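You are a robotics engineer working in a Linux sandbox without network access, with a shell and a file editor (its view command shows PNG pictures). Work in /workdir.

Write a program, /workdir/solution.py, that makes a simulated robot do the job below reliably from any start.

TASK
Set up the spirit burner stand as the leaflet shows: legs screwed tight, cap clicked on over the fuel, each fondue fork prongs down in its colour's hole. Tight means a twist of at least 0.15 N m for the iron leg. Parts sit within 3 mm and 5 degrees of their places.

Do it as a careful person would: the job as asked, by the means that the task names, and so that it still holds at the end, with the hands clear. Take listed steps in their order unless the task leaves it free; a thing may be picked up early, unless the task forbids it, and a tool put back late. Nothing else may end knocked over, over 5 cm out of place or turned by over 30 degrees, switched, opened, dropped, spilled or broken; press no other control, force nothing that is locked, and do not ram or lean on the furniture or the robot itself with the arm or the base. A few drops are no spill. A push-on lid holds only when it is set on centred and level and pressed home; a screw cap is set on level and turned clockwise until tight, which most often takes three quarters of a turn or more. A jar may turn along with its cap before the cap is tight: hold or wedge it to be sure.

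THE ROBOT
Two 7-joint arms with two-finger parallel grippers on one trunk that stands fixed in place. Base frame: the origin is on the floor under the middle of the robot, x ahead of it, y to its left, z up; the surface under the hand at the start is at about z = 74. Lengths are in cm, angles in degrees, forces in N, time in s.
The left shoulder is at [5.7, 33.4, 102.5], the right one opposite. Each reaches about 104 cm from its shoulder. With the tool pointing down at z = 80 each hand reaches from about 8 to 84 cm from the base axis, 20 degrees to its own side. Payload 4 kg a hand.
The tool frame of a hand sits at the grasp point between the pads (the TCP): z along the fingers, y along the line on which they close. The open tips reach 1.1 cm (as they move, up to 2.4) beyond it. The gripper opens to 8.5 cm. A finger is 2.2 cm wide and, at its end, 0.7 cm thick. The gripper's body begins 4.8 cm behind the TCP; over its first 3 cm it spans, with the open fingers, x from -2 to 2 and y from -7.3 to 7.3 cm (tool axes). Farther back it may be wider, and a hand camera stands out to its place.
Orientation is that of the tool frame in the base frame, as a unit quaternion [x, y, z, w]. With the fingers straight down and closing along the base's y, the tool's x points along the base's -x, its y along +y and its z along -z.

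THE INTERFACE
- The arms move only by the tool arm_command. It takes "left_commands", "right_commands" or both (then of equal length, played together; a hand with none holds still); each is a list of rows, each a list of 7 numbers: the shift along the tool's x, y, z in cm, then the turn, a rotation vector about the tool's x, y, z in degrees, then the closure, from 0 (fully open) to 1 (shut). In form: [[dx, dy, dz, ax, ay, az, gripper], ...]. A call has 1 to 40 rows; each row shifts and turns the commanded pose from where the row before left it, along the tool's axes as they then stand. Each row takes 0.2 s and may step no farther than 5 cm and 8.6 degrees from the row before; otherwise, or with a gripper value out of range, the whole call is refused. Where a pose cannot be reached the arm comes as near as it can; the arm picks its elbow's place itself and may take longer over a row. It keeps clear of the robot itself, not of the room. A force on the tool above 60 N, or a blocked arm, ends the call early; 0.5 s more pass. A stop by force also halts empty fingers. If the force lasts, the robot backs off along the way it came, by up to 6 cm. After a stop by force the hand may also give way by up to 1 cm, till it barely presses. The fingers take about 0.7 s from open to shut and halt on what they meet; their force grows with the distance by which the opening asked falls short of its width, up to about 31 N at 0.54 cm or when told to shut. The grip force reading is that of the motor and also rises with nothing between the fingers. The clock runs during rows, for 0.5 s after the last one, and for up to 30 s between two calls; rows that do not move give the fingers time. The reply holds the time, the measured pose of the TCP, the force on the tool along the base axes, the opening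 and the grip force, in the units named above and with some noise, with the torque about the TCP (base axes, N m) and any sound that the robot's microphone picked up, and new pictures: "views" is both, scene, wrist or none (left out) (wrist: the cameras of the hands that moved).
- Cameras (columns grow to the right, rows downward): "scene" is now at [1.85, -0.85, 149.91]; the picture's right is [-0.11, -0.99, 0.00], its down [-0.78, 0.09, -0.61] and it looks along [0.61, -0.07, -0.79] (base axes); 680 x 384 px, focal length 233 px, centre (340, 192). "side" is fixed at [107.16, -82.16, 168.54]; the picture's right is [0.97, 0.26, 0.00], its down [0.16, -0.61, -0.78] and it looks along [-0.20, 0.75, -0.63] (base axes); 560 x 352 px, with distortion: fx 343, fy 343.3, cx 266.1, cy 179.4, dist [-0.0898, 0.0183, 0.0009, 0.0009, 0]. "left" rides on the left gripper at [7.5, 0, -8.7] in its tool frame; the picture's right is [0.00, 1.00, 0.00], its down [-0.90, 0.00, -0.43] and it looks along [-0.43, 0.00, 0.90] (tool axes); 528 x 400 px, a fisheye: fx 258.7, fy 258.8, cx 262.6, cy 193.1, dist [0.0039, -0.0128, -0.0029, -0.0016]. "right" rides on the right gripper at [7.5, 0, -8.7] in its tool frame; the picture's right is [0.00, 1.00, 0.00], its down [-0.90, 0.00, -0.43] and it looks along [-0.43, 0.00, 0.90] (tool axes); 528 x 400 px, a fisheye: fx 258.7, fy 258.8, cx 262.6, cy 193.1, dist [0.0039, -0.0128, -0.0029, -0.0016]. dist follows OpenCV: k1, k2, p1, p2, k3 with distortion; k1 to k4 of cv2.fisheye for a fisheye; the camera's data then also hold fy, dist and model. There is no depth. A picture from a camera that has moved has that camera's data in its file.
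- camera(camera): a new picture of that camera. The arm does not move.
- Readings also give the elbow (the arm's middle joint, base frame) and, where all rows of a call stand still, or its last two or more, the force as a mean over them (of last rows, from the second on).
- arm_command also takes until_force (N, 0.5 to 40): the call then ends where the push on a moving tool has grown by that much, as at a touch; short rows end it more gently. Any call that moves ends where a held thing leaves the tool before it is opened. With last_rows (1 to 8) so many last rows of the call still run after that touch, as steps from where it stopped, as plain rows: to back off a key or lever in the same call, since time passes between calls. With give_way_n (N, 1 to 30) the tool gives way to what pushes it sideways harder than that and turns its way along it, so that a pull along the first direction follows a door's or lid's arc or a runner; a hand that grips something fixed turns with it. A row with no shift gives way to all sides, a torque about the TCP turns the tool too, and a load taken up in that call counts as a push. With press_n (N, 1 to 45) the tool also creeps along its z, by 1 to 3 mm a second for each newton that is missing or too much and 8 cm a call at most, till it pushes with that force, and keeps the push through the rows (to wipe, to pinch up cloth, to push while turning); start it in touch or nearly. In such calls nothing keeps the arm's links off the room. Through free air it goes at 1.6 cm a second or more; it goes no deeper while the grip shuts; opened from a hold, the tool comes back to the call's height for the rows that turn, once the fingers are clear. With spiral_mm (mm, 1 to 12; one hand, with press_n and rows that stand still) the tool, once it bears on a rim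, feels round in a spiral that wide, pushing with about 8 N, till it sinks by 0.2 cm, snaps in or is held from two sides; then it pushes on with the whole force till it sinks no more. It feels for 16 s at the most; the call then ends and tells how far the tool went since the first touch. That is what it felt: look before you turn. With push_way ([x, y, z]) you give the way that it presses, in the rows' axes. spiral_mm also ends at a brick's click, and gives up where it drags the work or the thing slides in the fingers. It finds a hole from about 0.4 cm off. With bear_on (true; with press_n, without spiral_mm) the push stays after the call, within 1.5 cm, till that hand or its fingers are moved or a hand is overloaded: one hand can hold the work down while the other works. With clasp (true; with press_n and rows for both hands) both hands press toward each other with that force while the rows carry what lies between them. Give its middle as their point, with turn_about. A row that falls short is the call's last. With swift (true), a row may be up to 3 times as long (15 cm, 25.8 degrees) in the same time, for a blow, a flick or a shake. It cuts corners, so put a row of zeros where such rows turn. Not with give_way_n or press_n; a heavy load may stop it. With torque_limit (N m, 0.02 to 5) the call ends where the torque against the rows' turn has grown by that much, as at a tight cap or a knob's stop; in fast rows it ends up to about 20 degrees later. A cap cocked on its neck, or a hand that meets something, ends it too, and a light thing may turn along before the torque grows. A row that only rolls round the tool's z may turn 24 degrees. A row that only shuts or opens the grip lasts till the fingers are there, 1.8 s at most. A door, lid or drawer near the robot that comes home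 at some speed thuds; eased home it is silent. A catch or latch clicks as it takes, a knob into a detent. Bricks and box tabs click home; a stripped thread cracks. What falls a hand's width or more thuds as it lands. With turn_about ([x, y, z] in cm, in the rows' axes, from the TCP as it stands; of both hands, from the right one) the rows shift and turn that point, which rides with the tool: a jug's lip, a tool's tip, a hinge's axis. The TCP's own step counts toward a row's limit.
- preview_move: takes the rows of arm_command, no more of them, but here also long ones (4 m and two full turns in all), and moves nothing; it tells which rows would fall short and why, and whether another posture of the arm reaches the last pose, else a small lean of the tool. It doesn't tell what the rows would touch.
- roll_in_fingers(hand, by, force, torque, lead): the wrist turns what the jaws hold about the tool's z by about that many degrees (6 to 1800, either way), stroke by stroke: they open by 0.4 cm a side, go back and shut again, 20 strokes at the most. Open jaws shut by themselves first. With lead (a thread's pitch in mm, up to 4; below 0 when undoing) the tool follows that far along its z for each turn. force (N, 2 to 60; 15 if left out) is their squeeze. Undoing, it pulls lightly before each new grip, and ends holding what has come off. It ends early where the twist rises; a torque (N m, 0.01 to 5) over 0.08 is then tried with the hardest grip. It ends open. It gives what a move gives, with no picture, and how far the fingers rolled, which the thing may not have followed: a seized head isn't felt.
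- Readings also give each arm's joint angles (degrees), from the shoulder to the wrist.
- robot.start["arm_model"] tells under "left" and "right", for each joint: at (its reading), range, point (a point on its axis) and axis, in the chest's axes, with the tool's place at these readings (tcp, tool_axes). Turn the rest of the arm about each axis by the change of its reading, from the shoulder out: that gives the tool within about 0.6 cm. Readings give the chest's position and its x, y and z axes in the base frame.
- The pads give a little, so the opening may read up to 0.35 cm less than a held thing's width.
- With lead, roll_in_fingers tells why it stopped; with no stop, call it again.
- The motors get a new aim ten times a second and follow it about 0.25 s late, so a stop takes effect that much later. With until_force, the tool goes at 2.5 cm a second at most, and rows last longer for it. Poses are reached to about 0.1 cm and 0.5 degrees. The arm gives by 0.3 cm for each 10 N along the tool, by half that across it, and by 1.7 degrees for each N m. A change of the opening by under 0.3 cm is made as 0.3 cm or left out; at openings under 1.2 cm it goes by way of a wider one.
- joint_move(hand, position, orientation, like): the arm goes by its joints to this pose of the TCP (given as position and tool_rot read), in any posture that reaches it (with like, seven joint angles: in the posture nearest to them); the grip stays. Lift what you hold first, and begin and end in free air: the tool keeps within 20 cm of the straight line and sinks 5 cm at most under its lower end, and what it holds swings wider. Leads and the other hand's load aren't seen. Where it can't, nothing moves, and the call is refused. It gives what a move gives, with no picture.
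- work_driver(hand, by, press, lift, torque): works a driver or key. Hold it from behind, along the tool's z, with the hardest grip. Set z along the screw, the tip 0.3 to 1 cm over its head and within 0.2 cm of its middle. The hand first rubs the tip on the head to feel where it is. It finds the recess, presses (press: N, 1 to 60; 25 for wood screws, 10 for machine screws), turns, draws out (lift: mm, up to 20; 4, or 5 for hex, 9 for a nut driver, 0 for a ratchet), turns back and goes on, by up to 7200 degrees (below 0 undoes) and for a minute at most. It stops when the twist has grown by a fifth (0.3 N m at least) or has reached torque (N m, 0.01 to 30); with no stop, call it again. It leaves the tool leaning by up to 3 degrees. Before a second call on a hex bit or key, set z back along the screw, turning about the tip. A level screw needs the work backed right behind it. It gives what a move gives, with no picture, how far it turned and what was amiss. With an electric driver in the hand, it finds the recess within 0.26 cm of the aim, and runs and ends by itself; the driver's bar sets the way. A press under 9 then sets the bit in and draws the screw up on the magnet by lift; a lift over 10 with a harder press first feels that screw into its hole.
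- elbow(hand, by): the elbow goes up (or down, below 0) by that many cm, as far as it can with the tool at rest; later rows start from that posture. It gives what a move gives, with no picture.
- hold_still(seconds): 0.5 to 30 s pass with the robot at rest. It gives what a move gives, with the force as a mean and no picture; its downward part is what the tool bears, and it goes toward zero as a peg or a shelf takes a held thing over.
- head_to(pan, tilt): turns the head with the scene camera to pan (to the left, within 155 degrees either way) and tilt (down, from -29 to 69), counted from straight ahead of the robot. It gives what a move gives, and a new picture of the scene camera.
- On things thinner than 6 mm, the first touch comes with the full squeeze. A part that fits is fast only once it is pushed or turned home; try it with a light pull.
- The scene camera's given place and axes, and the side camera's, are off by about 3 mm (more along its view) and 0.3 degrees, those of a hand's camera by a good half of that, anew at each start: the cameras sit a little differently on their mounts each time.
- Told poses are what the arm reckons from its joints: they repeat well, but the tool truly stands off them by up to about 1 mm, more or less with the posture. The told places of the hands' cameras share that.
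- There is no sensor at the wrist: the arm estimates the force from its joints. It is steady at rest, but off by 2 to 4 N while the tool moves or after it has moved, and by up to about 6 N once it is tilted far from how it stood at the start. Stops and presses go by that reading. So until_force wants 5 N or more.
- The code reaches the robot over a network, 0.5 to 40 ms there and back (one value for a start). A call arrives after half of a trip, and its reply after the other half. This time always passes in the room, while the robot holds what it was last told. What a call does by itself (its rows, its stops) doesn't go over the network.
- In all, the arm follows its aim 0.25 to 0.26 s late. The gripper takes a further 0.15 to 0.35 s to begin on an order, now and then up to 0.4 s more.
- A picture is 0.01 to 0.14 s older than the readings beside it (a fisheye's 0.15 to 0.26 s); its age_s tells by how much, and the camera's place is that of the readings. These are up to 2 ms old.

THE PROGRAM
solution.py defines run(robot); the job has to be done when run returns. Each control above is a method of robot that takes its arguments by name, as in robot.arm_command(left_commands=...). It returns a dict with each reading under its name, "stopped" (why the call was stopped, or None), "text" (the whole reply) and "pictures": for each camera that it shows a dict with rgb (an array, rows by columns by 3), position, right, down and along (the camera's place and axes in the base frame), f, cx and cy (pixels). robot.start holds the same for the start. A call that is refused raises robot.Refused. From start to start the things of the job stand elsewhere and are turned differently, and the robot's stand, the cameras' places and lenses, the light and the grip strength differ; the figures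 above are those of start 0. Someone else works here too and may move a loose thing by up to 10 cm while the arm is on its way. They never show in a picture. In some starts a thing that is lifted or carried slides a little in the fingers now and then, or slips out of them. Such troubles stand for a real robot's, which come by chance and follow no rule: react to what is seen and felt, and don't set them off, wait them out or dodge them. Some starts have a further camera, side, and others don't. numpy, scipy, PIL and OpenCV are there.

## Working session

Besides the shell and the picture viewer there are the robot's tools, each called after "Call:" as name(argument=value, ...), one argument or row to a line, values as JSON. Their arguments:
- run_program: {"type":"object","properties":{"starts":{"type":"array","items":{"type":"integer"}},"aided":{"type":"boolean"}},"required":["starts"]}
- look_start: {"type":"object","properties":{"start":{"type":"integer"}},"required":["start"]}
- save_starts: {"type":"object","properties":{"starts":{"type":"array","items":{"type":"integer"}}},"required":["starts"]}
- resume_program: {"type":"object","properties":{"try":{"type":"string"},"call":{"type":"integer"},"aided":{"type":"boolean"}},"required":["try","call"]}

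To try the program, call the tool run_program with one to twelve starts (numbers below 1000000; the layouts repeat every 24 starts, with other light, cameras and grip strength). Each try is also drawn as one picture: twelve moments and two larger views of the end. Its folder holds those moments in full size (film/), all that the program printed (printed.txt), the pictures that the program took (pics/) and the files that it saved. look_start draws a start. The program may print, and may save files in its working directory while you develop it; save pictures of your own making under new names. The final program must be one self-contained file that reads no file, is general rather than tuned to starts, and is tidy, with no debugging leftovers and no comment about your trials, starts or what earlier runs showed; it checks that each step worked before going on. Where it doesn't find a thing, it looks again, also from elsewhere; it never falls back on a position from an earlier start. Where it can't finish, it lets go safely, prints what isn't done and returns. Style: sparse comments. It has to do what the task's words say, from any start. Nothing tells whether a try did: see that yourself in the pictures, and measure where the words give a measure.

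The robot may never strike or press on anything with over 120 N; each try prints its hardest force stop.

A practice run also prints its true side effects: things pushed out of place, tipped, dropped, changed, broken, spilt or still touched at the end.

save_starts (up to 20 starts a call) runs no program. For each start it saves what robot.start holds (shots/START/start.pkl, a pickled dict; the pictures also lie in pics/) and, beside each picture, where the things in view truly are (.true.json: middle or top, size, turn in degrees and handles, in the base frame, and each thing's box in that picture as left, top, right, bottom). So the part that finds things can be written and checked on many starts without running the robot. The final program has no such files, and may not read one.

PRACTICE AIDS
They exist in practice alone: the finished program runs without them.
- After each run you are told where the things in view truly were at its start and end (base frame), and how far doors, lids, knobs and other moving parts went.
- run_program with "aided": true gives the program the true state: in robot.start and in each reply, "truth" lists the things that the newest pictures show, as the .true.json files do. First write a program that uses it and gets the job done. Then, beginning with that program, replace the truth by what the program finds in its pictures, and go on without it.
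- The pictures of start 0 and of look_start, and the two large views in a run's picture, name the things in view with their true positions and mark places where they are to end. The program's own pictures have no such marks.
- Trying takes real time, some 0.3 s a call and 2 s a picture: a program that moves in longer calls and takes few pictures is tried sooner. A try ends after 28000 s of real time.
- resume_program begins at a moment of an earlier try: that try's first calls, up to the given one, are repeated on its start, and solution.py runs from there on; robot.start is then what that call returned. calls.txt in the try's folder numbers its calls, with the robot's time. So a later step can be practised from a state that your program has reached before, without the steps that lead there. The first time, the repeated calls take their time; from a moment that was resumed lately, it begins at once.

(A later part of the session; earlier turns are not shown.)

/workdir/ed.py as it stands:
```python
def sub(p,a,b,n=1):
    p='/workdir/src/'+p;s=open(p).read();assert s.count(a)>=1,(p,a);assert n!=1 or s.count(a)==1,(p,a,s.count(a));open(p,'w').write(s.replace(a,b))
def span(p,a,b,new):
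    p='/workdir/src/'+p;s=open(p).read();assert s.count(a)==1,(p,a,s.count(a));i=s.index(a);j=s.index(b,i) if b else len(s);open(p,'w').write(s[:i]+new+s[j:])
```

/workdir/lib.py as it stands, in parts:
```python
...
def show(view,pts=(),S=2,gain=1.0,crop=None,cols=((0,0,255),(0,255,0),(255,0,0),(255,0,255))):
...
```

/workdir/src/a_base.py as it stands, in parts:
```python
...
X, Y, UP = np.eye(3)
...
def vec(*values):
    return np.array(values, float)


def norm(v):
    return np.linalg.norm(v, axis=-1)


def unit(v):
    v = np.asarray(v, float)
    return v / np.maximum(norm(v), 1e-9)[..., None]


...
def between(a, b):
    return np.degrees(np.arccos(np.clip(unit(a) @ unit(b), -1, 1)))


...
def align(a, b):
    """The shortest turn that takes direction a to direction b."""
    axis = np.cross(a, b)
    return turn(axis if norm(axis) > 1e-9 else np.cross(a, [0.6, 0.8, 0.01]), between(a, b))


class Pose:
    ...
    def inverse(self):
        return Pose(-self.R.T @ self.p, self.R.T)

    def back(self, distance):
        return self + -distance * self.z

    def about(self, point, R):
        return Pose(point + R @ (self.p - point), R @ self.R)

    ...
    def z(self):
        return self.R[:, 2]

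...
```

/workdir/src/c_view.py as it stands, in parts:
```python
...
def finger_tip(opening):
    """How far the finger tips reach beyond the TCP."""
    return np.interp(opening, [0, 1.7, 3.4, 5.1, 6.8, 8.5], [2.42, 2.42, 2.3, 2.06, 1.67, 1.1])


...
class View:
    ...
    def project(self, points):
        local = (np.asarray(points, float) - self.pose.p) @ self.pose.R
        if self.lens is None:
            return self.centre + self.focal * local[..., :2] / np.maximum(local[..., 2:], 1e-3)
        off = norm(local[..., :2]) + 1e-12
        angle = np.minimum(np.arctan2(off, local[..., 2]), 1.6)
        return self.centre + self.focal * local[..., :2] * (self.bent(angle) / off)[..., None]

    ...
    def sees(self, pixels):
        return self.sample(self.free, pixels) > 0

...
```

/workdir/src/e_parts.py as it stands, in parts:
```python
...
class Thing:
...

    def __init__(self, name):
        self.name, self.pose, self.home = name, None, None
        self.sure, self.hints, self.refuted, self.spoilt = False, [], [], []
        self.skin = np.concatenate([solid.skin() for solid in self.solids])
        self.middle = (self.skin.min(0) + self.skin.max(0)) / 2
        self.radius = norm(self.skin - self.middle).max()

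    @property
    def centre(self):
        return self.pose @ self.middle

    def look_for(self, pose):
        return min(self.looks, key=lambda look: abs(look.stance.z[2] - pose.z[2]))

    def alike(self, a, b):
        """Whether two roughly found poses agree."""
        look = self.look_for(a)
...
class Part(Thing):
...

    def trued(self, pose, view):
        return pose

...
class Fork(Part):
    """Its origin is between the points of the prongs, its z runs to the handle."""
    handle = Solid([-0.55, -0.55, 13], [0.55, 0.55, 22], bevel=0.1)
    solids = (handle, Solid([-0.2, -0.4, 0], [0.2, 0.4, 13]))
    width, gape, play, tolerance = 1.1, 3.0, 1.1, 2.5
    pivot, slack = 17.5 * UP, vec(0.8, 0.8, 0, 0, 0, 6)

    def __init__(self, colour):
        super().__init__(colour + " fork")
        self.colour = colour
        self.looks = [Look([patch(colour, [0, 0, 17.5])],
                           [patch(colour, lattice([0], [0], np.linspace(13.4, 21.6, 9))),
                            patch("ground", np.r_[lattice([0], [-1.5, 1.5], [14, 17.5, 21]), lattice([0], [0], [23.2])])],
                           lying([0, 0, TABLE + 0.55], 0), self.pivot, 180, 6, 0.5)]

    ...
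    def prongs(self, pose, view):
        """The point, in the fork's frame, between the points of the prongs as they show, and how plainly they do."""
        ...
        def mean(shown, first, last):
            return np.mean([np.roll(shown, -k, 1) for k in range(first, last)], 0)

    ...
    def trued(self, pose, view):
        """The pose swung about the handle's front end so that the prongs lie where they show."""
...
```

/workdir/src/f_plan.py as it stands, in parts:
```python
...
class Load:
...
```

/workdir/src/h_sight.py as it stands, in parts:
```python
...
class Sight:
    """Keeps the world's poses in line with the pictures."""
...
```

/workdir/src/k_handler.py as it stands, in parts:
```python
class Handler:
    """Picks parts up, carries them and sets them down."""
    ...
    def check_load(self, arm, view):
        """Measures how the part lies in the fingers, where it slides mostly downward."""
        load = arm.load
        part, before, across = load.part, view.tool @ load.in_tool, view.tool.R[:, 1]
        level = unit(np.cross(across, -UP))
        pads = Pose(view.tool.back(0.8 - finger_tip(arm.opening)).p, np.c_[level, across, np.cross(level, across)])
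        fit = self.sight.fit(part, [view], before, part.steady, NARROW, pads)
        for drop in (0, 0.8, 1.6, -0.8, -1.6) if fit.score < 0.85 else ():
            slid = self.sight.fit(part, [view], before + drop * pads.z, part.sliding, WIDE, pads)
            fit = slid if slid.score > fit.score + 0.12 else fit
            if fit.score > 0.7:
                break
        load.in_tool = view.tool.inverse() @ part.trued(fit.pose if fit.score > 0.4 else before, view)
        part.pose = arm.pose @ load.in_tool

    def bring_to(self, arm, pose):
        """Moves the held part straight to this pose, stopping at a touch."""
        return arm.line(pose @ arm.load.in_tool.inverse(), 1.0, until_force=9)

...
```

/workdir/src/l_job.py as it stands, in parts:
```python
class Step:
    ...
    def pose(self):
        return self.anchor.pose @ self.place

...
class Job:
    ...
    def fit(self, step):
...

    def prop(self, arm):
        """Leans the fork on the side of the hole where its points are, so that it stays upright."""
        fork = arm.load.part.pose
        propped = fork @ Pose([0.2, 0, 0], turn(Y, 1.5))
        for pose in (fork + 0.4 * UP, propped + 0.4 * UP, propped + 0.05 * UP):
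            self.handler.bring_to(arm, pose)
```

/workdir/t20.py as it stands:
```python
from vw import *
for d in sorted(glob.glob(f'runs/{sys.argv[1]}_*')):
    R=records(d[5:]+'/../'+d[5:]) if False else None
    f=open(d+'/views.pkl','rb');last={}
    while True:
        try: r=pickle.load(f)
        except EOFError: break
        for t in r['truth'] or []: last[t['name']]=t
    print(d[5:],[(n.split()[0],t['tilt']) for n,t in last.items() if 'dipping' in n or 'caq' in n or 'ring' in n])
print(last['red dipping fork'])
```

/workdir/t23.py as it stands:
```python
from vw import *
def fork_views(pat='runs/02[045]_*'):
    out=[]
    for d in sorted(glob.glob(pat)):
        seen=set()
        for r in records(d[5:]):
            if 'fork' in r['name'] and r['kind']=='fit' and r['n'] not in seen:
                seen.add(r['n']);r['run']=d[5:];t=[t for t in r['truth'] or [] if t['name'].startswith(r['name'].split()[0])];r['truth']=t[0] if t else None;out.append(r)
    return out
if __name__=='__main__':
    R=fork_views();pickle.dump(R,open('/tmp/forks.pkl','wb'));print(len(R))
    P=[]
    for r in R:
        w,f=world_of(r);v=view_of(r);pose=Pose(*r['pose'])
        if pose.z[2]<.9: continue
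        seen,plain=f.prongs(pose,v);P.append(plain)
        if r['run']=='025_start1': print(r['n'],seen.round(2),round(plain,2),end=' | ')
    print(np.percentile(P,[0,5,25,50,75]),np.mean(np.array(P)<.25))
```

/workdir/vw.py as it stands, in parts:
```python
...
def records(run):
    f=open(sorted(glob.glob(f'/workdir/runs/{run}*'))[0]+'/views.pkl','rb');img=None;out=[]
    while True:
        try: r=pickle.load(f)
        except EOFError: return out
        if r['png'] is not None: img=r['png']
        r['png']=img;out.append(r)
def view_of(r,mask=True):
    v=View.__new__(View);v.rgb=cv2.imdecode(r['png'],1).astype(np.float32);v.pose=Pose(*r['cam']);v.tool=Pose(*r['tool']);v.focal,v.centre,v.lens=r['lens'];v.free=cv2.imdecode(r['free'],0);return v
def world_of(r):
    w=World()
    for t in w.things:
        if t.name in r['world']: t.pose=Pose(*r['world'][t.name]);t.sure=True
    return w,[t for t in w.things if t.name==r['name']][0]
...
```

Call:
run_program(
  starts=[16,17,18,19,20,21,22,23,9,1],
  aided=true,
)

```text
start 16: the program ran to its end; ended at 1509 s after 808 calls; force stops 0; side effects: none; picture: runs/026_start16/film.png
truly, at the start (base frame, cm): fondue board middle [53.1, 0.7, 77.5], turned 97.0 degrees; burner cup middle [70.5, -10.2, 75.2], turned -39.0 degrees; fuel tin middle [83.6, -29.1, 75.4], turned -75.0 degrees; pot ring middle [45.7, 43.9, 74.7], turned 41.0 degrees; small caquelon middle [80.5, 40.0, 77.4], turned 173.0 degrees; red dipping fork middle [58.8, -19.0, 76.1], turned -86.0 degrees; yellow dipping fork middle [59.1, -23.2, 76.1], turned -86.0 degrees; green dipping fork middle [59.4, -27.4, 76.1], turned -86.0 degrees; blue dipping fork middle [59.6, -31.5, 76.1], turned -86.0 degrees;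 iron leg middle [57.0, 21.2, 75.3], turned 59.0 degrees; iron leg middle [71.3, 5.6, 75.3], turned 168.0 degrees; iron leg middle [39.0, 22.0, 75.3], turned 129.0 degrees; burner cap middle [77.9, -42.5, 75.1], turned 26.0 degrees; fork rest middle [57.2, -25.4, 75.0], turned -86.0 degrees
truly, at the end (base frame, cm): fondue board middle [52.8, 0.8, 77.5], turned 96.0 degrees; burner cup middle [53.3, -2.9, 77.2], turned -19.0 degrees; fuel tin middle [53.2, -2.8, 77.8], turned 37.0 degrees; pot ring middle [53.2, -3.0, 85.3], turned -144.0 degrees; small caquelon middle [56.1, -5.0, 88.9], turned -36.0 degrees; red dipping fork middle [58.5, 12.4, 87.0], turned 112.0 degrees; yellow dipping fork middle [54.7, 12.2, 86.9], turned 123.0 degrees; green dipping fork middle [50.7, 11.8, 86.9], turned 126.0 degrees; blue dipping fork middle [45.4, 10.0, 87.0], turned 141.0 degrees; iron leg middle [46.8, -3.6, 80.7], turned 68.0 degrees; iron leg middle [57.0, -8.2, 80.7], turned -94.0 degrees; burner cap middle [53.3, -2.9, 78.5], turned 120.0 degrees
536 s: the leg 2 has moved
end 1509 s, cpu 48 s, calls 808

start 17: the program ran to its end; ended at 534 s after 318 calls; force stops 0; side effects: none; picture: runs/026_start17/film.png
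truly, at the start (base frame, cm): fondue board middle [64.5, -9.2, 77.5], turned 90.0 degrees; burner cup middle [52.2, 36.8, 75.2], turned -118.0 degrees; fuel tin middle [70.1, 33.5, 75.4], turned 107.0 degrees; pot ring middle [65.3, -33.2, 74.7], turned -177.0 degrees; small caquelon middle [48.9, -40.1, 77.4], turned -90.0 degrees; red dipping fork middle [69.0, 12.9, 76.1], turned 87.0 degrees; yellow dipping fork middle [69.2, 17.1, 76.1], turned 87.0 degrees; green dipping fork middle [69.4, 21.3, 76.1], turned 87.0 degrees; blue dipping fork middle [69.6, 25.5, 76.1], turned 87.0 degrees; iron leg middle [81.3, 3.4, 75.3], turned 74.0 degrees; iron leg middle [83.3, -26.5, 75.3], turned -59.0 degrees; iron leg middle [50.0, -12.6, 75.3], turned 78.0 degrees; burner cap middle [29.6, 22.8, 75.1], turned -19.0 degrees; leaflet middle [35.7, -3.9, 87.3], turned 87.0 degrees; fork rest middle [71.3, 19.1, 75.0], turned 87.0 degrees
truly, at the end (base frame, cm): fondue board middle [64.4, -9.2, 77.5], turned 90.0 degrees; burner cup middle [64.5, -13.0, 77.2], turned 91.0 degrees; fuel tin middle [64.5, -13.0, 77.8], turned 46.0 degrees; pot ring middle [65.3, -33.2, 74.7], turned -177.0 degrees; small caquelon middle [48.9, -40.1, 77.4], turned -90.0 degrees; red dipping fork middle [69.0, 12.9, 76.1], turned 87.0 degrees; yellow dipping fork middle [69.2, 17.1, 76.1], turned 87.0 degrees; green dipping fork middle [69.4, 21.3, 76.1], turned 87.0 degrees; blue dipping fork middle [69.6, 25.5, 76.1], turned 87.0 degrees; iron leg middle [81.3, 3.4, 75.3], turned 74.0 degrees; iron leg middle [83.3, -26.5, 75.3], turned -59.0 degrees; iron leg middle [58.0, -13.0, 80.7], turned 82.0 degrees; burner cap middle [64.5, -13.0, 78.5], turned -37.0 degrees
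163 s: the fuel tin slipped out of the fingers
524 s: no way is found to bring the leg 2 to its place
526 s: no way is found to bring the leg 2 to its place
527 s: no way is found to bring the leg 2 to its place
528 s: no way is found to bring the leg 2 to its place
530 s: no way is found to bring the leg 2 to its place
531 s: no way is found to bring the leg 2 to its place
532 s: no way is found to bring the leg 2 to its place
534 s: no way is found to bring the leg 2 to its place
Not done: fit the leg 2; fit the leg 3; fit the pot ring; fit the caquelon; fit the red fork; fit the yellow fork; fit the green fork; fit the blue fork; check the stand
end 534 s, cpu 24 s, calls 318

start 18: the program ran to its end; ended at 1468 s after 815 calls; force stops 0; side effects: none; picture: runs/026_start18/film.png
truly, at the start (base frame, cm): fondue board middle [53.8, -2.4, 77.5], turned 128.0 degrees; burner cup middle [74.8, -45.2, 75.2], turned -95.0 degrees; fuel tin middle [87.6, -35.7, 75.4], turned -123.0 degrees; pot ring middle [57.3, 39.5, 74.7], turned 27.0 degrees; small caquelon middle [83.0, 40.4, 77.4], turned -19.0 degrees; red dipping fork middle [65.8, -23.1, 76.1], turned -89.0 degrees; yellow dipping fork middle [65.9, -27.3, 76.1], turned -89.0 degrees; green dipping fork middle [66.0, -31.5, 76.1], turned -89.0 degrees; blue dipping fork middle [66.0, -35.7, 76.1], turned -89.0 degrees; iron leg middle [76.3, 17.4, 75.3], turned 109.0 degrees; iron leg middle [61.0, 18.9, 75.3], turned -168.0 degrees; iron leg middle [76.8, -4.0, 75.3], turned 35.0 degrees; burner cap middle [63.3, -43.5, 75.1], turned 65.0 degrees; fork rest middle [63.9, -29.4, 75.0], turned -89.0 degrees
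truly, at the end (base frame, cm): fondue board middle [53.9, -2.3, 77.5], turned 128.0 degrees; burner cup middle [56.3, -5.3, 77.2], turned -56.0 degrees; fuel tin middle [56.3, -5.4, 77.8], turned -40.0 degrees; pot ring middle [56.2, -5.3, 85.3], turned -111.0 degrees; small caquelon middle [59.8, -5.4, 88.9], turned -2.0 degrees; red dipping fork middle [52.3, 10.1, 87.0], turned 128.0 degrees; yellow dipping fork middle [49.4, 7.9, 87.0], turned -142.0 degrees; green dipping fork middle [46.0, 5.2, 87.0], turned 129.0 degrees; blue dipping fork middle [42.4, 3.0, 87.0], turned -171.0 degrees; iron leg middle [62.1, -7.7, 80.7], turned 85.0 degrees; iron leg middle [51.2, -9.3, 80.7], turned -109.0 degrees; iron leg middle [55.3, 1.0, 80.7], turned -62.0 degrees; burner cap middle [56.3, -5.3, 78.5], turned 103.0 degrees
799 s: the leg 3 slipped out of the fingers
1202 s: the yellow fork slipped out of the fingers
end 1468 s, cpu 47 s, calls 815

start 19: the program ran to its end; ended at 1624 s after 888 calls; force stops 0; side effects: none; picture: runs/026_start19/film.png
truly, at the start (base frame, cm): fondue board middle [61.6, -3.3, 77.5], turned 39.0 degrees; burner cup middle [48.4, 19.5, 75.2], turned -145.0 degrees; fuel tin middle [48.0, 30.5, 75.4], turned 8.0 degrees; pot ring middle [76.7, -44.7, 74.7], turned -46.0 degrees; small caquelon middle [50.1, -41.6, 77.4], turned 81.0 degrees; red dipping fork middle [67.3, 21.4, 76.1], turned 78.0 degrees; yellow dipping fork middle [68.2, 25.5, 76.1], turned 78.0 degrees; green dipping fork middle [69.0, 29.6, 76.1], turned 78.0 degrees; blue dipping fork middle [69.8, 33.7, 76.1], turned 78.0 degrees; iron leg middle [84.1, -10.3, 75.3], turned 33.0 degrees; iron leg middle [69.6, -25.3,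 75.3], turned -44.0 degrees; iron leg middle [51.4, -23.6, 78.7], turned 77.0 degrees; burner cap middle [38.4, 26.8, 75.1], turned -165.0 degrees; leaflet middle [33.2, -3.5, 87.3], turned 91.0 degrees; fork rest middle [70.5, 27.1, 75.0], turned 78.0 degrees
truly, at the end (base frame, cm): fondue board middle [61.6, -3.4, 77.5], turned 39.0 degrees; burner cup middle [58.7, -5.7, 77.2], turned -149.0 degrees; fuel tin middle [58.7, -5.7, 77.8], turned -10.0 degrees; pot ring middle [58.8, -5.8, 85.3], turned 38.0 degrees; small caquelon middle [58.8, -9.3, 88.9], turned -91.0 degrees; red dipping fork middle [73.9, -2.0, 87.0], turned 8.0 degrees; yellow dipping fork middle [71.4, 1.1, 87.0], turned 8.0 degrees; green dipping fork middle [68.9, 4.4, 87.0], turned 9.0 degrees; blue dipping fork middle [66.4, 7.7, 87.0], turned 9.0 degrees; iron leg middle [54.7, -0.7, 80.7], turned 93.0 degrees; iron leg middle [65.0, -4.8, 80.7], turned -34.0 degrees; iron leg middle [56.3, -11.7, 80.7], turned 87.0 degrees; burner cap middle [58.7, -5.7, 78.5], turned 156.0 degrees
end 1624 s, cpu 50 s, calls 888

start 20: the program ran to its end; ended at 1732 s after 947 calls; force stops 0; side effects: none; picture: runs/026_start20/film.png
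truly, at the start (base frame, cm): fondue board middle [53.6, -7.4, 77.5], turned -41.0 degrees; burner cup middle [73.7, -49.6, 75.2], turned -74.0 degrees; fuel tin middle [71.9, -42.0, 75.4], turned 114.0 degrees; pot ring middle [61.5, 35.0, 74.7], turned -112.0 degrees; small caquelon middle [85.5, 29.9, 77.4], turned 86.0 degrees; red dipping fork middle [55.1, -29.1, 76.1], turned -89.0 degrees; yellow dipping fork middle [55.1, -33.3, 76.1], turned -89.0 degrees; green dipping fork middle [55.2, -37.5, 76.1], turned -89.0 degrees; blue dipping fork middle [55.2, -41.7, 76.1], turned -89.0 degrees; iron leg middle [56.6, 17.3, 75.3], turned 142.0 degrees; iron leg middle [42.7, 20.1, 75.3], turned 105.0 degrees; iron leg middle [69.6, 19.7, 75.3], turned 162.0 degrees; burner cap middle [75.9, -31.6, 75.1], turned -129.0 degrees; fork rest middle [53.2, -35.4, 75.0], turned -89.0 degrees
truly, at the end (base frame, cm): fondue board middle [53.5, -7.3, 77.5], turned -41.0 degrees; burner cup middle [50.7, -4.8, 77.2], turned -17.0 degrees; fuel tin middle [50.7, -4.8, 77.8], turned 157.0 degrees; pot ring middle [50.6, -4.8, 85.3], turned -161.0 degrees; small caquelon middle [47.1, -5.3, 88.9], turned -171.0 degrees; red dipping fork middle [58.0, -18.9, 87.0], turned 94.0 degrees; yellow dipping fork middle [60.2, -16.3, 87.0], turned -12.0 degrees; green dipping fork middle [63.1, -13.1, 87.0], turned 49.0 degrees; blue dipping fork middle [66.0, -10.3, 87.0], turned 48.0 degrees; iron leg middle [52.7, -10.9, 80.7], turned -63.0 degrees; iron leg middle [54.9, 0.0, 80.7], turned 95.0 degrees; iron leg middle [44.4, -3.6, 80.7], turned 86.0 degrees; burner cap middle [50.7, -4.8, 78.5], turned -98.0 degrees; fork rest middle [53.8, -35.5, 75.0], turned -90.0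 degrees
290 s: the leg 1 slipped out of the fingers
830 s: the leg 3 slipped out of the fingers
877 s: the leg 3 slipped out of the fingers
1647 s: the fingers met something at the blue fork
end 1732 s, cpu 165 s, calls 946

start 21: the program ran to its end; ended at 1627 s after 897 calls; force stops 0; side effects: none; picture: runs/026_start21/film.png
truly, at the start (base frame, cm): fondue board middle [54.8, -5.7, 77.5], turned 172.0 degrees; burner cup middle [81.1, -11.9, 75.2], turned 136.0 degrees; fuel tin middle [83.7, -32.5, 75.4], turned -163.0 degrees; pot ring middle [54.0, 41.5, 74.7], turned -31.0 degrees; small caquelon middle [83.2, 36.3, 77.4], turned -102.0 degrees; red dipping fork middle [68.2, -22.9, 76.1], turned -90.0 degrees; yellow dipping fork middle [68.2, -27.1, 76.1], turned -90.0 degrees; green dipping fork middle [68.2, -31.3, 76.1], turned -90.0 degrees; blue dipping fork middle [68.2, -35.5, 76.1], turned -90.0 degrees; iron leg middle [62.0, 17.1, 75.3], turned 161.0 degrees; iron leg middle [44.9, 16.7, 75.3], turned 170.0 degrees; iron leg middle [75.2, 14.3, 75.3], turned -107.0 degrees; burner cap middle [60.3, -46.5, 75.1], turned -41.0 degrees; fork rest middle [66.2, -29.2, 75.0], turned -90.0 degrees
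truly, at the end (base frame, cm): fondue board middle [54.5, -5.7, 77.5], turned 172.0 degrees; burner cup middle [58.2, -6.2, 77.2], turned 162.0 degrees; fuel tin middle [58.3, -6.2, 77.8], turned -52.0 degrees; pot ring middle [58.3, -6.3, 85.3], turned 52.0 degrees; small caquelon middle [61.0, -4.0, 88.9], turned 41.0 degrees; red dipping fork middle [45.2, 2.0, 87.0], turned 127.0 degrees; yellow dipping fork middle [44.5, -2.0, 87.0], turned 127.0 degrees; green dipping fork middle [44.3, -6.0, 87.0], turned 113.0 degrees; blue dipping fork middle [42.8, -9.6, 87.0], turned -158.0 degrees; iron leg middle [53.2, -2.3, 80.7], turned 171.0 degrees; iron leg middle [57.3, -12.6, 80.7], turned 161.0 degrees; iron leg middle [64.2, -3.9, 80.7], turned 133.0 degrees; burner cap middle [58.2, -6.2, 78.5], turned -9.0 degrees
110 s: the burner cup has moved
200 s: the burner cup slipped out of the fingers
225 s: the burner cup is not where it was
1363 s: the yellow fork has moved
end 1627 s, cpu 60 s, calls 897

start 22: the program ran to its end; ended at 1469 s after 774 calls; force stops 0; side effects: none; picture: runs/026_start22/film.png
truly, at the start (base frame, cm): fondue board middle [59.9, 4.0, 77.5], turned 89.0 degrees; burner cup middle [76.8, 17.6, 75.2], turned -137.0 degrees; fuel tin middle [76.6, -3.9, 75.4], turned 41.0 degrees; pot ring middle [61.4, 38.8, 74.7], turned -86.0 degrees; small caquelon middle [85.4, 44.6, 77.4], turned 123.0 degrees; red dipping fork middle [54.3, -19.4, 76.1], turned -112.0 degrees; yellow dipping fork middle [52.7, -23.3, 76.1], turned -112.0 degrees; green dipping fork middle [51.1, -27.1, 76.1], turned -112.0 degrees; blue dipping fork middle [49.5, -31.0, 76.1], turned -112.0 degrees; iron leg middle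 [38.0, 19.5, 75.3], turned -150.0 degrees; iron leg middle [65.4, 24.0, 75.3], turned 173.0 degrees; iron leg middle [42.3, 7.9, 75.3], turned 116.0 degrees; burner cap middle [75.4, -38.4, 75.1], turned -9.0 degrees; fork rest middle [50.0, -24.4, 75.0], turned -112.0 degrees
truly, at the end (base frame, cm): fondue board middle [59.8, 4.0, 77.5], turned 89.0 degrees; burner cup middle [59.9, 0.3, 77.2], turned 177.0 degrees; fuel tin middle [59.8, 0.2, 77.8], turned 100.0 degrees; pot ring middle [59.7, 0.3, 85.3], turned -151.0 degrees; small caquelon middle [62.3, -1.9, 88.9], turned -43.0 degrees; red dipping fork middle [66.7, 14.9, 87.0], turned 103.0 degrees; yellow dipping fork middle [62.4, 15.0, 87.0], turned 119.0 degrees; green dipping fork middle [58.6, 15.4, 87.0], turned 135.0 degrees; blue dipping fork middle [54.3, 15.2, 87.0], turned 135.0 degrees; iron leg middle [63.1, 5.8, 80.7], turned -161.0 degrees; iron leg middle [53.4, 0.4, 80.7], turned 176.0 degrees; iron leg middle [62.9, -5.3, 80.7], turned 140.0 degrees; burner cap middle [59.9, 0.3, 78.5], turned 35.0 degrees
741 s: the leg 3 slipped out of the fingers
1189 s: the yellow fork has moved
end 1469 s, cpu 54 s, calls 774

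start 23: the program ran to its end; ended at 1547 s after 837 calls; force stops 0; side effects: none; picture: runs/026_start23/film.png
truly, at the start (base frame, cm): fondue board middle [61.6, 0.1, 77.5], turned -93.0 degrees; burner cup middle [90.8, -27.5, 75.2], turned -111.0 degrees; fuel tin middle [78.9, 3.8, 75.4], turned -11.0 degrees; pot ring middle [54.9, 41.3, 74.7], turned 47.0 degrees; small caquelon middle [80.9, 43.4, 77.4], turned -50.0 degrees; red dipping fork middle [64.8, -20.8, 76.1], turned -84.0 degrees; yellow dipping fork middle [65.2, -24.9, 76.1], turned -84.0 degrees; green dipping fork middle [65.6, -29.1, 76.1], turned -84.0 degrees; blue dipping fork middle [66.0, -33.3, 76.1], turned -84.0 degrees; iron leg middle [75.6, 19.5, 75.3], turned 86.0 degrees; iron leg middle [61.0, 25.3, 75.3], turned 159.0 degrees; iron leg middle [47.1, -1.3, 75.3], turned 98.0 degrees; burner cap middle [58.5, -43.6, 75.1], turned -58.0 degrees; fork rest middle [63.4, -27.2, 75.0], turned -84.0 degrees
truly, at the end (base frame, cm): fondue board middle [61.5, 0.1, 77.5], turned -93.0 degrees; burner cup middle [61.7, 3.9, 77.2], turned -20.0 degrees; fuel tin middle [61.7, 3.9, 77.8], turned 49.0 degrees; pot ring middle [61.7, 3.8, 85.3], turned -93.0 degrees; small caquelon middle [59.2, 6.3, 88.9], turned 137.0 degrees; red dipping fork middle [54.0, -10.6, 86.9], turned 103.0 degrees; yellow dipping fork middle [58.9, -10.8, 87.0], turned -18.0 degrees; green dipping fork middle [63.4, -9.8, 86.9], turned -18.0 degrees; blue dipping fork middle [67.1, -10.5, 87.0], turned 177.0 degrees; iron leg middle [68.1, 3.5, 80.7], turned 88.0 degrees; iron leg middle [58.2, -1.6, 80.7], turned 89.0 degrees; iron leg middle [58.7, 9.5, 80.7], turned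 65.0 degrees; burner cap middle [61.7, 3.9, 78.5], turned -18.0 degrees
203 s: the fuel tin has moved
227 s: the fuel tin has moved
end 1547 s, cpu 57 s, calls 836

start 9: the program ran to its end; ended at 1673 s after 922 calls; force stops 0; side effects: none; picture: runs/026_start9/film.png
truly, at the start (base frame, cm): fondue board middle [59.8, -1.0, 77.5], turned 19.0 degrees; burner cup middle [48.2, 22.4, 75.2], turned -25.0 degrees; fuel tin middle [34.2, 25.0, 75.4], turned -77.0 degrees; pot ring middle [74.5, -37.3, 74.7], turned 173.0 degrees; small caquelon middle [47.4, -41.5, 77.4], turned 92.0 degrees; red dipping fork middle [67.4, 18.1, 76.1], turned 87.0 degrees; yellow dipping fork middle [67.6, 22.3, 76.1], turned 87.0 degrees; green dipping fork middle [67.9, 26.5, 76.1], turned 87.0 degrees; blue dipping fork middle [68.1, 30.7, 76.1], turned 87.0 degrees; iron leg middle [84.4, 0.0, 75.3], turned 58.0 degrees; iron leg middle [62.4, -33.8, 75.3], turned 97.0 degrees; iron leg middle [63.2, -19.6, 75.3], turned 159.0 degrees; burner cap middle [58.1, 38.5, 75.1], turned -177.0 degrees; leaflet middle [31.6, -5.8, 87.3], turned 91.0 degrees; fork rest middle [69.8, 24.3, 75.0], turned 87.0 degrees
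truly, at the end (base frame, cm): fondue board middle [59.8, -1.0, 77.5], turned 19.0 degrees; burner cup middle [56.4, -2.3, 77.2], turned -14.0 degrees; fuel tin middle [56.3, -2.2, 77.8], turned -99.0 degrees; pot ring middle [56.2, -2.2, 85.3], turned 139.0 degrees; small caquelon middle [55.2, -5.6, 88.9], turned -111.0 degrees; red dipping fork middle [72.2, -3.7, 87.0], turned 19.0 degrees; yellow dipping fork middle [70.7, 0.1, 87.0], turned 4.0 degrees; green dipping fork middle [69.4, 3.9, 87.0], turned 4.0 degrees; blue dipping fork middle [68.1, 7.6, 87.0], turned 4.0 degrees; iron leg middle [62.6, -3.4, 80.7], turned 79.0 degrees; iron leg middle [54.2, 3.8, 80.7], turned 146.0 degrees; iron leg middle [52.1, -7.1, 80.7], turned 104.0 degrees; burner cap middle [56.4, -2.3, 78.5], turned 144.0 degrees
112 s: the burner cup slipped out of the fingers
end 1673 s, cpu 56 s, calls 922

start 1: the program ran to its end; ended at 1559 s after 892 calls; force stops 0; side effects: none; picture: runs/026_start1/film.png
truly, at the start (base frame, cm): fondue board middle [58.1, -3.5, 77.5], turned -175.0 degrees; burner cup middle [50.7, 19.5, 75.2], turned 121.0 degrees; fuel tin middle [51.6, 28.1, 75.4], turned -75.0 degrees; pot ring middle [71.3, -48.2, 74.7], turned 60.0 degrees; small caquelon middle [40.2, -45.2, 77.4], turned -90.0 degrees; red dipping fork middle [68.8, 16.6, 76.1], turned 88.0 degrees; yellow dipping fork middle [68.9, 20.8, 76.1], turned 88.0 degrees; green dipping fork middle [69.1, 25.0, 76.1], turned 88.0 degrees; blue dipping fork middle [69.3, 29.2, 76.1], turned 88.0 degrees; iron leg middle [80.1, -8.3, 75.3], turned -12.0 degrees; iron leg middle [73.1, -30.0, 75.3], turned -171.0 degrees; iron leg middle [54.1, -51.4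, 75.3], turned -11.0 degrees; burner cap middle [39.9, 30.8, 75.1], turned 67.0 degrees; leaflet middle [31.1, -9.5, 87.3], turned 90.0 degrees; fork rest middle [71.0, 22.9, 75.0], turned 88.0 degrees
truly, at the end (base frame, cm): fondue board middle [58.0, -3.5, 77.5], turned -175.0 degrees; burner cup middle [61.8, -3.2, 77.2], turned 110.0 degrees; fuel tin middle [61.8, -3.2, 77.8], turned -83.0 degrees; pot ring middle [61.7, -3.2, 85.3], turned 65.0 degrees; small caquelon middle [63.7, -0.4, 88.9], turned 55.0 degrees; red dipping fork middle [46.6, 1.0, 87.0], turned -25.0 degrees; yellow dipping fork middle [46.8, -1.8, 87.0], turned -145.0 degrees; green dipping fork middle [47.2, -5.8, 87.0], turned -161.0 degrees; blue dipping fork middle [47.5, -9.8, 87.0], turned -146.0 degrees; iron leg middle [56.0, -0.5, 80.7], turned 133.0 degrees; iron leg middle [67.0, 0.4, 80.7], turned -94.0 degrees; iron leg middle [62.3, -9.6, 80.7], turned -84.0 degrees; burner cap middle [61.8, -3.2, 78.5], turned 55.0 degrees
end 1559 s, cpu 55 s, calls 892
```

```bash
cd /workdir && python t20.py 026 | cut -c1-200 | sed "s/('pot', 0), ('small', 0), //"; python t21.py 026 | grep -v "tilt true 9" | cut -c1-130 | grep "start16\|start23\|start20\| 4\.9\| 5\.0"; tail -32 runs/026_start17/log.txt | head -20 | cut -c1-170
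```

```text
026_start1 [('red', 3), ('yellow', 4), ('green', 3), ('blue', 3)]
026_start16 [('red', 4), ('yellow', 7), ('green', 7), ('blue', 6)]
026_start17 [('red', 90), ('yellow', 90), ('green', 90), ('blue', 90)]
026_start18 [('red', 2), ('yellow', 5), ('green', 2), ('blue', 3)]
026_start19 [('red', 3), ('yellow', 3), ('green', 2), ('blue', 1)]
026_start20 [('red', 1), ('yellow', 1), ('green', 1), ('blue', 3)]
026_start21 [('red', 3), ('yellow', 2), ('green', 4), ('blue', 3)]
026_start22 [('red', 4), ('yellow', 2), ('green', 5), ('blue', 2)]
026_start23 [('red', 7), ('yellow', 1), ('green', 7), ('blue', 2)]
026_start9 [('red', 3), ('yellow', 2), ('green', 2), ('blue', 2)]
{'name': 'red dipping fork', 'centre': [72.2, -3.7, 87.0], 'size': [1.1, 1.1, 22.0], 'yaw': 19.0, 'tilt': 3, 'foot_top_z': [76.0, 98.0]}
start16 601 red err [-0.12  0.02  0.04] tilt true 1 est 0.1 |  -0.11   [-2.   2.   0.2] end [0.9, 0.2, 4]
start16 649 yellow err [-0.37 -0.02  0.09] tilt true 1 est 0.1 |  4.84   [-3.3  1.4 -0.7] end [-0.4, 0.0, 1]
start16 661 yellow err [-0.38  0.02  0.17] tilt true 2 est -0.5 |  4.84   [-2.6  0.9 -0.8] end [-0.3, 0.1, 1]
start16 674 yellow err [-0.34  0.05  0.13] tilt true 2 est -0.2 |  -0.17   [-2.3  0.3  0.6] end [1.3, -0.1, 7]
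start16 725 green err [-0.2   0.05 -0.01] tilt true 1 est 0.0 |  -0.07   [-2.3  0.8  1.2] end [1.2, -0.1, 7]
start16 781 blue err [-0.24  0.01  0.03] tilt true 1 est -0.2 |  4.89   [-1.4  0.7 -0.8] end [-0.1, 0.1, 1]
start16 793 blue err [-0.26  0.02  0.03] tilt true 1 est -0.0 |  -0.08   [-3.   1.9 -0.3] end [-0.7, -0.2, 6]
start20 688 red err [-0.01 -0.08 -0.06] tilt true 1 est -0.2 |  -0.03   [-0.3  0.   1.9] end [0.6, -0.0, 1]
start20 745 yellow err [0.01 0.07 0.03] tilt true 1 est -0.5 |  -0.04   [-0.1  1.6 10.8] end [0.5, -0.0, 1]
start20 832 green err [ 0.02  0.02 -0.02] tilt true 0 est 0.3 |  -0.00   [-4.5 -1.1  5.7] end [0.2, -0.0, 1]
start20 932 blue err [-0.05  0.02  0.01] tilt true 0 est 0.4 |  -0.02   [-3.3 -2.3  6.6] end [0.6, 0.0, 3]
start21 694 red err [-0.18 -0.01 -0.02] tilt true 0 est -1.3 |  4.96   [1.2 0.  0.8] end [0.1, -0.0, 2]
start22 747 blue err [-0.03  0.07 -0.04] tilt true 0 est 0.3 |  4.99   [-1.6  0.8  0.9] end [-0.1, 0.1, 0]
start23 650 red err [-0.45 -0.05  0.12] tilt true 2 est 1.9 |  4.82   [-0.2  3.   1.6] end [-0.9, 0.0, 0]
start23 663 red err [-0.39 -0.01  0.11] tilt true 1 est 0.4 |  -0.19   [0.8 4.2 5.5] end [-0.9, -0.1, 7]
start23 715 yellow err [-0.09  0.02 -0.  ] tilt true 1 est -0.4 |  -0.06   [0.7 1.4 6. ] end [0.4, -0.0, 1]
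start23 768 green err [-0.09 -0.01 -0.02] tilt true 0 est 1.0 |  -0.05   [ 0.3 -0.6  7. ] end [-1.0, 0.1, 7]
start23 816 blue err [0.09 0.02 0.02] tilt true 0 est 0.3 |  -0.05   [-0.6 -1.3  8.8] end [0.5, -0.1, 2]
[352s c264]   locate leg 1 True 0.92/106 at [55.03  8.89 78.7 ] by [-0.   -0.13 -0.  ] 0.0deg
[356s c267]   locate leg 1 True 0.96/115 at [55.    8.95 78.7 ] by [-0.03  0.07  0.  ] 0.0deg
[359s c270]   locate leg 1 True 0.94/123 at [55.02  8.93 78.7 ] by [ 0.02 -0.02  0.  ] 0.0deg
[363s c275]   grasped 2.59
[366s c278]     fit leg 1 hand 0.98/98 [ 0.   -0.01 -0.05  0.17  0.03 -0.  ] sd [0.01 0.01 0.03 0.12 0.13 0.2 ]
[372s c283]     fit leg 1 hand 1.00/98 [ 0.    0.   -0.01  0.1   0.03 -0.  ] sd [0.01 0.01 0.03 0.11 0.13 0.2 ]
[372s c283]     fit board aim 0.85/219 [-0.12 -0.21 -0.   -0.    0.   -0.32] sd [0.02 0.02 0.   0.   0.   0.1 ]
[376s c286]     fit leg 1 hand 0.99/98 [ 0.    0.   -0.01  0.03  0.02  0.  ] sd [0.01 0.01 0.02 0.11 0.13 0.2 ]
[376s c286]     fit board aim 0.89/377 [-0.    0.   -0.   -0.    0.    0.02] sd [0.01 0.01 0.   0.   0.   0.08]
[384s c292]   LOWERED leg 1 0.42 off [0.05 0.05] F [2.5 0.8 1.9]
[447s c293]   roll [58.02, -13.01, 83.5] ['fingers rolled: 870.0', 'strokes: 6']
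[511s c294]   stopped roll_in_fingers the twist at the wrist rose to the torque asked for
[511s c294]   roll [58.03, -13.02, 83.45] ['fingers rolled: 543.0', 'strokes: 6', 'stopped: the twist at the wrist rose to the torque asked for']
[515s c298]   locate leg 1 True 0.95/112 at [ 58.02 -13.02  80.7 ] by [0.05 0.04 0.  ] 0.0deg
[515s c298] DONE leg 1 [0.  6.4 2. ] 165.0 lean 0.0
[524s c304] survey unsure: [] missing: []
[524s c304] !! 524 s: no way is found to bring the leg 2 to its place
[526s c306] survey unsure: [] missing: []
[526s c306] !! 526 s: no way is found to bring the leg 2 to its place
[527s c308] survey unsure: [] missing: []
```

```bash
cd /workdir && cat > t30.py <<'EOF'
from vw import *
run,a,b=sys.argv[1],int(sys.argv[2]),int(sys.argv[3]);last=None
for r in records(run):
    if a<=r['n']<=b and 'fork' in r['name'] and r['n']!=last:
        last=r['n'];t=[t for t in r['truth'] if t['name'].startswith(r['name'].split()[0])]
        p=Pose(*r['pose']);T=Pose(*r['tool']);i=T.inverse()@p
        if t: print(r['n'],r['kind'],f"{r['score']:.2f}",'err',(p.inverse()@np.array(t[0]['centre'])-[0,0,11]).round(2),t[0]['tilt'],f"{between(p.z,UP):.1f}",'true in tool',(T.inverse()@np.array(t[0]['centre'])).round(2),'est',(i@(11*UP)).round(2))
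EOF
python t30.py 026_start16 612 675; python t30.py 026_start23 610 665;  python t30.py 026_start23 730 770; grep "c6[2-4][0-9]\]" runs/026_start23/log.txt | cut -c1-140
```

```text
620 locate 0.99 err [-0.    0.03  0.23] 90 90.0 true in tool [ 3.18  0.06 13.12] est [ 3.34  0.04 13.28]
623 locate 0.86 err [-0.    0.08  0.2 ] 90 90.0 true in tool [2.98 0.03 8.4 ] est [ 3.12 -0.04  8.54]
626 locate 0.88 err [-0.    0.07  0.25] 90 90.0 true in tool [3.01 0.07 4.99] est [3.19 0.   5.17]
634 fit 0.61 err [0.   0.07 0.33] 90 89.6 true in tool [2.94 0.07 4.91] est [3.17 0.   5.14]
640 fit 0.95 err [-0.32  0.01  0.28] 0 0.1 true in tool [ 2.91 -0.    4.93] est [ 2.89 -0.02  5.35]
643 fit 0.91 err [-0.35  0.03  0.22] 1 0.2 true in tool [3.   0.01 4.91] est [ 2.91 -0.02  5.31]
652 fit 0.86 err [-0.38  0.04  0.22] 1 0.0 true in tool [3.02 0.01 4.89] est [ 2.91 -0.02  5.32]
655 fit 0.91 err [-0.32  0.06  0.3 ] 2 0.3 true in tool [2.93 0.03 4.87] est [ 2.93 -0.03  5.31]
664 fit 0.79 err [-0.3   0.04  0.22] 1 0.3 true in tool [2.97 0.02 4.95] est [ 2.93 -0.02  5.32]
667 fit 0.86 err [-0.29  0.06  0.26] 2 0.1 true in tool [2.94 0.05 4.92] est [ 2.93 -0.01  5.31]
622 locate 0.94 err [-0.   0.1  0.1] 90 90.0 true in tool [ 3.18 -0.03 13.12] est [ 3.26 -0.13 13.19]
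625 locate 0.95 err [-0.    0.05  0.04] 90 90.0 true in tool [3.09 0.18 8.55] est [3.12 0.13 8.58]
628 locate 0.83 err [-0.    0.04  0.02] 90 90.0 true in tool [3.13 0.04 5.04] est [3.15 0.   5.05]
636 fit 0.93 err [-0.09  0.01  0.03] 90 90.1 true in tool [3.2  0.01 5.06] est [3.16 0.01 5.14]
641 fit 0.49 err [-0.12 -0.06 -0.02] 0 0.4 true in tool [ 3.25 -0.03  5.07] est [3.15 0.03 5.14]
644 fit 0.61 err [-0.54 -0.09  0.15] 2 0.4 true in tool [ 3.24 -0.08  5.02] est [2.94 0.01 5.5 ]
653 fit 0.53 err [-0.47 -0.06  0.12] 0 0.3 true in tool [ 3.25 -0.04  5.06] est [3.   0.02 5.47]
656 fit 0.53 err [-0.43 -0.02  0.12] 1 0.3 true in tool [ 3.25 -0.01  5.05] est [3.05 0.01 5.44]
736 locate 0.90 err [-0.   -0.02  0.15] 90 90.0 true in tool [ 2.89 -0.03 13.39] est [ 2.99 -0.01 13.51]
739 locate 0.93 err [-0.   -0.01  0.05] 90 90.0 true in tool [2.75 0.07 8.77] est [2.78 0.09 8.81]
742 locate 0.97 err [-0.   -0.02  0.04] 90 90.0 true in tool [2.8  0.03 5.31] est [2.83 0.06 5.34]
750 fit 0.92 err [-0.22  0.03  0.03] 90 89.6 true in tool [2.91 0.04 5.29] est [2.76 0.01 5.46]
758 fit 0.93 err [-0.12 -0.06  0.01] 0 0.7 true in tool [ 2.84 -0.07  5.34] est [ 2.76 -0.02  5.42]
761 fit 0.83 err [-0.08 -0.01 -0.  ] 0 0.5 true in tool [ 2.81 -0.05  5.37] est [ 2.75 -0.04  5.42]
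[1206s c622]   locate red fork True 0.94/153 at [ 58.42 -21.32  76.1 ] by [ 0.08  0.19 -0.  ] 0.3deg
[1210s c625]   locate red fork True 0.95/129 at [ 58.36 -21.34  76.1 ] by [-0.06 -0.02 -0.  ] 0.3deg
[1213s c628]   locate red fork True 0.83/99 at [ 58.34 -21.37  76.1 ] by [-0.02 -0.03 -0.  ] 0.2deg
[1218s c633]   grasped 1.08
[1220s c636]     fit red fork hand 0.93/61 [-0.    0.01  0.01 -0.   -0.    0.01] sd [0.01 0.01 0.05 0.2  0.15 0.11]
[1232s c641]     fit red fork hand 0.49/61 [-0.    0.02 -0.01  0.02 -0.    0.  ] sd [0.01 0.02 0.02 0.16 0.15 0.2 ]
[1232s c641]     fit red fork hand 0.57/61 [-0.02 -0.03 -0.02 -0.32  1.94 -0.01] sd [0.15 0.02 0.1  0.29 6.51 0.5 ]
[1232s c641]     fit red fork hand 0.59/61 [-0.04 -0.04 -0.77 -0.35 -0.89 -0.02] sd [0.15 0.02 0.14 0.26 6.18 0.5 ]
[1232s c641]     fit red fork hand 0.64/61 [-0.05 -0.04 -1.48 -0.39 -3.76 -0.03] sd [0.15 0.02 0.18 0.24 5.6  0.5 ]
[1232s c641]     fit red fork hand 0.44/61 [-0.01  0.01  0.77 -0.14  2.37  0.01] sd [0.15 0.03 0.07 0.33 7.13 0.5 ]
[1232s c641]     fit red fork hand 0.23/53 [-0.   -0.03  0.57 -0.24  3.09  0.01] sd [0.15 0.03 0.19 0.32 6.84 0.5 ]
[1232s c641]     fit board aim 0.98/208 [-0.01 -0.08 -0.   -0.    0.    0.08] sd [0.02 0.02 0.   0.   0.   0.12]
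[1235s c644]     fit red fork hand 0.61/61 [-0.   -0.    0.01 -0.05  0.   -0.  ] sd [0.01 0.01 0.02 0.15 0.15 0.2 ]
[1235s c644]     fit red fork hand 0.58/60 [-0.02 -0.    0.02 -0.1  -0.36  0.  ] sd [0.15 0.02 0.13 0.29 5.88 0.5 ]
[1235s c644]     fit red fork hand 0.59/61 [-0.03 -0.   -0.72 -0.16 -1.98  0.01] sd [0.15 0.02 0.17 0.27 5.58 0.5 ]
[1235s c644]     fit red fork hand 0.45/76 [-0.01  0.01  0.21  0.    0.79 -0.01] sd [0.15 0.02 0.24 0.25 5.46 0.5 ]
[1235s c644]     fit red fork hand 0.63/62 [-0.   -0.    0.79  0.01  1.1   0.  ] sd [0.15 0.02 0.1  0.27 5.84 0.5 ]
[1235s c644]     fit red fork hand 0.26/53 [ 0.   -0.01  0.34 -0.09  1.24  0.  ] sd [0.15 0.02 0.14 0.31 6.9  0.5 ]
[1235s c644]     fit board aim 0.97/407 [-0.   -0.01 -0.   -0.    0.   -0.03] sd [0.02 0.01 0.   0.   0.   0.09]
```

```bash
cd /workdir && sed -i "s/runs\/02\[045\]_\*/runs\/02[0456]_*/" t23.py && python - <<'EOF'
from t23 import *
R=fork_views();pickle.dump(R,open('/tmp/forks.pkl','wb'));print(len(R))
prev=None;n=0
for r in R:
    if not r['truth']: continue
    T=Pose(*r['tool']);p=Pose(*r['pose']);c=T.inverse()@np.array(r['truth']['centre']);A=(T.inverse()@p).R
    if abs(p.z[2])<.3 and (prev is None or prev[0]!=(r['run'],r['name']) or r['n']-prev[3]>25): prev=[(r['run'],r['name']),c,A,r['n']];n+=1;continue
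    if prev and prev[0]==(r['run'],r['name']):
        d=(c-prev[1])@prev[2]
        if norm(d)>.2: print(r['run'],r['n'],r['name'],d.round(2),'tilt',r['truth']['tilt'],'%.0f'%between(p.z,UP))
        prev[1]=c;prev[3]=r['n']
print(n)
EOF
grep "c634\]" runs/026_start16/log.txt | cut -c1-140
```

```text
490
020_start2 635 yellow fork [ 3.66 -0.03  7.38] tilt 90 90
020_start4 614 red fork [-2.    0.03  0.41] tilt 26 1
024_start12 715 red fork [3.85 0.07 3.15] tilt 90 90
024_start6 647 red fork [ 0.47 -0.04  0.47] tilt 86 36
024_start6 671 red fork [ 3.24 -0.    1.74] tilt 90 90
024_start6 745 yellow fork [ 3.54 -0.    2.13] tilt 90 90
024_start7 964 yellow fork [-0.06  0.07 -0.2 ] tilt 0 0
024_start9 664 red fork [0.16 0.13 0.16] tilt 0 1
025_start1 704 yellow fork [-0.15 -0.21 -0.06] tilt 0 1
025_start14 573 red fork [ 0.11 -0.14  0.1 ] tilt 90 90
026_start1 695 yellow fork [-0.03 -0.26 -0.15] tilt 0 0
026_start1 780 green fork [-0.02 -0.21 -0.07] tilt 0 0
026_start18 690 yellow fork [ 0.18  0.1  -0.18] tilt 0 0
026_start18 791 blue fork [-0.04 -0.19 -0.1 ] tilt 0 0
026_start22 573 red fork [0.12 0.07 0.19] tilt 0 1
026_start22 640 yellow fork [0.14 0.1  0.17] tilt 0 0
026_start22 689 green fork [ 0.12 -0.02  0.17] tilt 0 0
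026_start22 738 blue fork [0.12 0.01 0.17] tilt 0 0
026_start9 618 red fork [ 0.23  0.02 -0.  ] tilt 90 90
174
[1241s c634]     fit yellow fork hand 0.61/59 [-0.   -0.    0.01 -0.    0.    0.07] sd [0.01 0.02 0.1  0.2  0.15 0.12]
[1241s c634]     fit yellow fork hand 0.88/58 [-0.02  0.    0.33 -0.02 -0.53  0.07] sd [0.12 0.02 0.3  0.5  5.06 0.14]
```

```bash
cd /workdir && cat > t31.py <<'EOF'
from vw import *
from types import SimpleNamespace as NS
R=pickle.load(open('/tmp/forks.pkl','rb'));prev=None;E=[]
for r in R:
    T=Pose(*r['tool']);p=Pose(*r['pose']);w,f=world_of(r)
    if prev is None or prev!=(r['run'],r['name']) or abs(p.z[2])<.3 and r['n']-n>25: load=Load(f,T.inverse()@p,None)
    prev,n=(r['run'],r['name']),r['n'];load.part=f
    Handler(w,Sight(w),None).check_load(NS(load=load,opening=1.08,pose=T),view_of(r))
    if r['truth'] and p.z[2]>.9 and r['truth']['tilt']<40:
        e=f.pose.inverse()@np.array(r['truth']['centre'])-[0,0,11];E.append((*e,between(f.pose.z,UP)-r['truth']['tilt']))
        if abs(e[0])>.3 or abs(e[2])>.3 or abs(E[-1][3])>2.5: print(r['run'],n,r['name'],np.round(E[-1],2))
E=np.array(E);print(len(E),E.mean(0),E.std(0))
EOF
python t31.py | tail -4; python - <<'EOF'
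from ed import *
span('e_parts.py','    def trued(self, pose, view):\n        """The pose swung','    @property\n    def stands','''    def trued(self, pose, view, pads):
        """The pose swung about the pads so that the prongs lie where they show."""
        seen, plain = self.prongs(pose, view)
        if plain < 0.6 or not view.sees(view.project(pose @ [[0, 0, -0.3], [0, 0, 2.3]])).all():
            return pose
        eye, arm = view.pose.p, pose.p - pads.p
        ray = unit(pose @ seen - eye)
        nearest = eye + ray * (ray @ (pads.p - eye)) - pads.p
        return pose.about(pads.p, align(arm, nearest + ray * np.sqrt(max(arm @ arm - nearest @ nearest, 0))))

''')
sub('e_parts.py','''    def trued(self, pose, view):
        return pose''','''    def trued(self, pose, view, pads):
        return pose''')
sub('e_parts.py','''    pivot, slack = 17.5 * UP, vec(0.8, 0.8, 0, 0, 0, 6)
''','''    pivot, sliding = 17.5 * UP, vec(0.06, 0.1, 0.8, 0.5, 0.5, 0.5)
''')
span('k_handler.py','        """Measures how the part lies in the fingers','        fit = self.sight.fit(part, [view], before, part.steady','''        """Measures how the part lies in the fingers, where it slides mostly downward, a fork lengthwise."""
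        load = arm.load
        part, before, across = load.part, view.tool @ load.in_tool, view.tool.R[:, 1]
        level = unit(np.cross(across, -UP))
        axes = before.R if isinstance(part, Fork) else np.c_[level, across, np.cross(level, across)]
        pads = Pose(view.tool.back(0.8 - finger_tip(arm.opening)).p, axes)
        before = part.trued(before, view, pads)
''')
sub('k_handler.py','else before, view)','else before, view, pads)')
span('l_job.py','    def prop(self, arm):',None,'''    def prop(self, arm):
        """Brings the fork's points to the side of the hole on which it leans, so that it stays upright."""
        fork = arm.load.part.pose
        for aside, up in ((0, 0.4), (0.75, 0.4), (0.75, 0.05)):
            self.handler.bring_to(arm, fork @ Pose([aside, 0, up]))
''')
EOF
python t31.py
```

```text
026_start23 644 red fork [-0.49 -0.08  0.14 -0.03]
026_start23 653 red fork [-0.42 -0.06  0.11  1.64]
026_start23 656 red fork [-0.43 -0.02  0.12 -0.52]
247 [0.058 0.016 0.082 2.505] [ 0.57   0.064  0.698 14.288]
020_start2 639 yellow fork [  3.55  -0.04  11.41 134.75]
020_start2 642 yellow fork [  3.56  -0.06  11.46 135.12]
020_start4 614 red fork [ -2.06   0.02   0.33 -24.55]
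024_start12 721 red fork [ 3.85 -0.    2.47 60.09]
024_start12 724 red fork [ 3.89 -0.04  2.5  57.77]
024_start12 733 red fork [ 3.81  0.03  2.49 57.95]
024_start12 736 red fork [ 3.95  0.04  2.35 59.44]
024_start6 677 red fork [ 3.63  0.01  1.49 44.79]
024_start6 680 red fork [ 3.67  0.13  1.49 44.33]
024_start6 751 yellow fork [ 3.42 -0.03  1.53 45.31]
024_start6 754 yellow fork [ 3.53 -0.02  1.55 42.67]
247 [0.129 0.011 0.139 2.752] [ 0.747  0.063  1.086 15.178]
```

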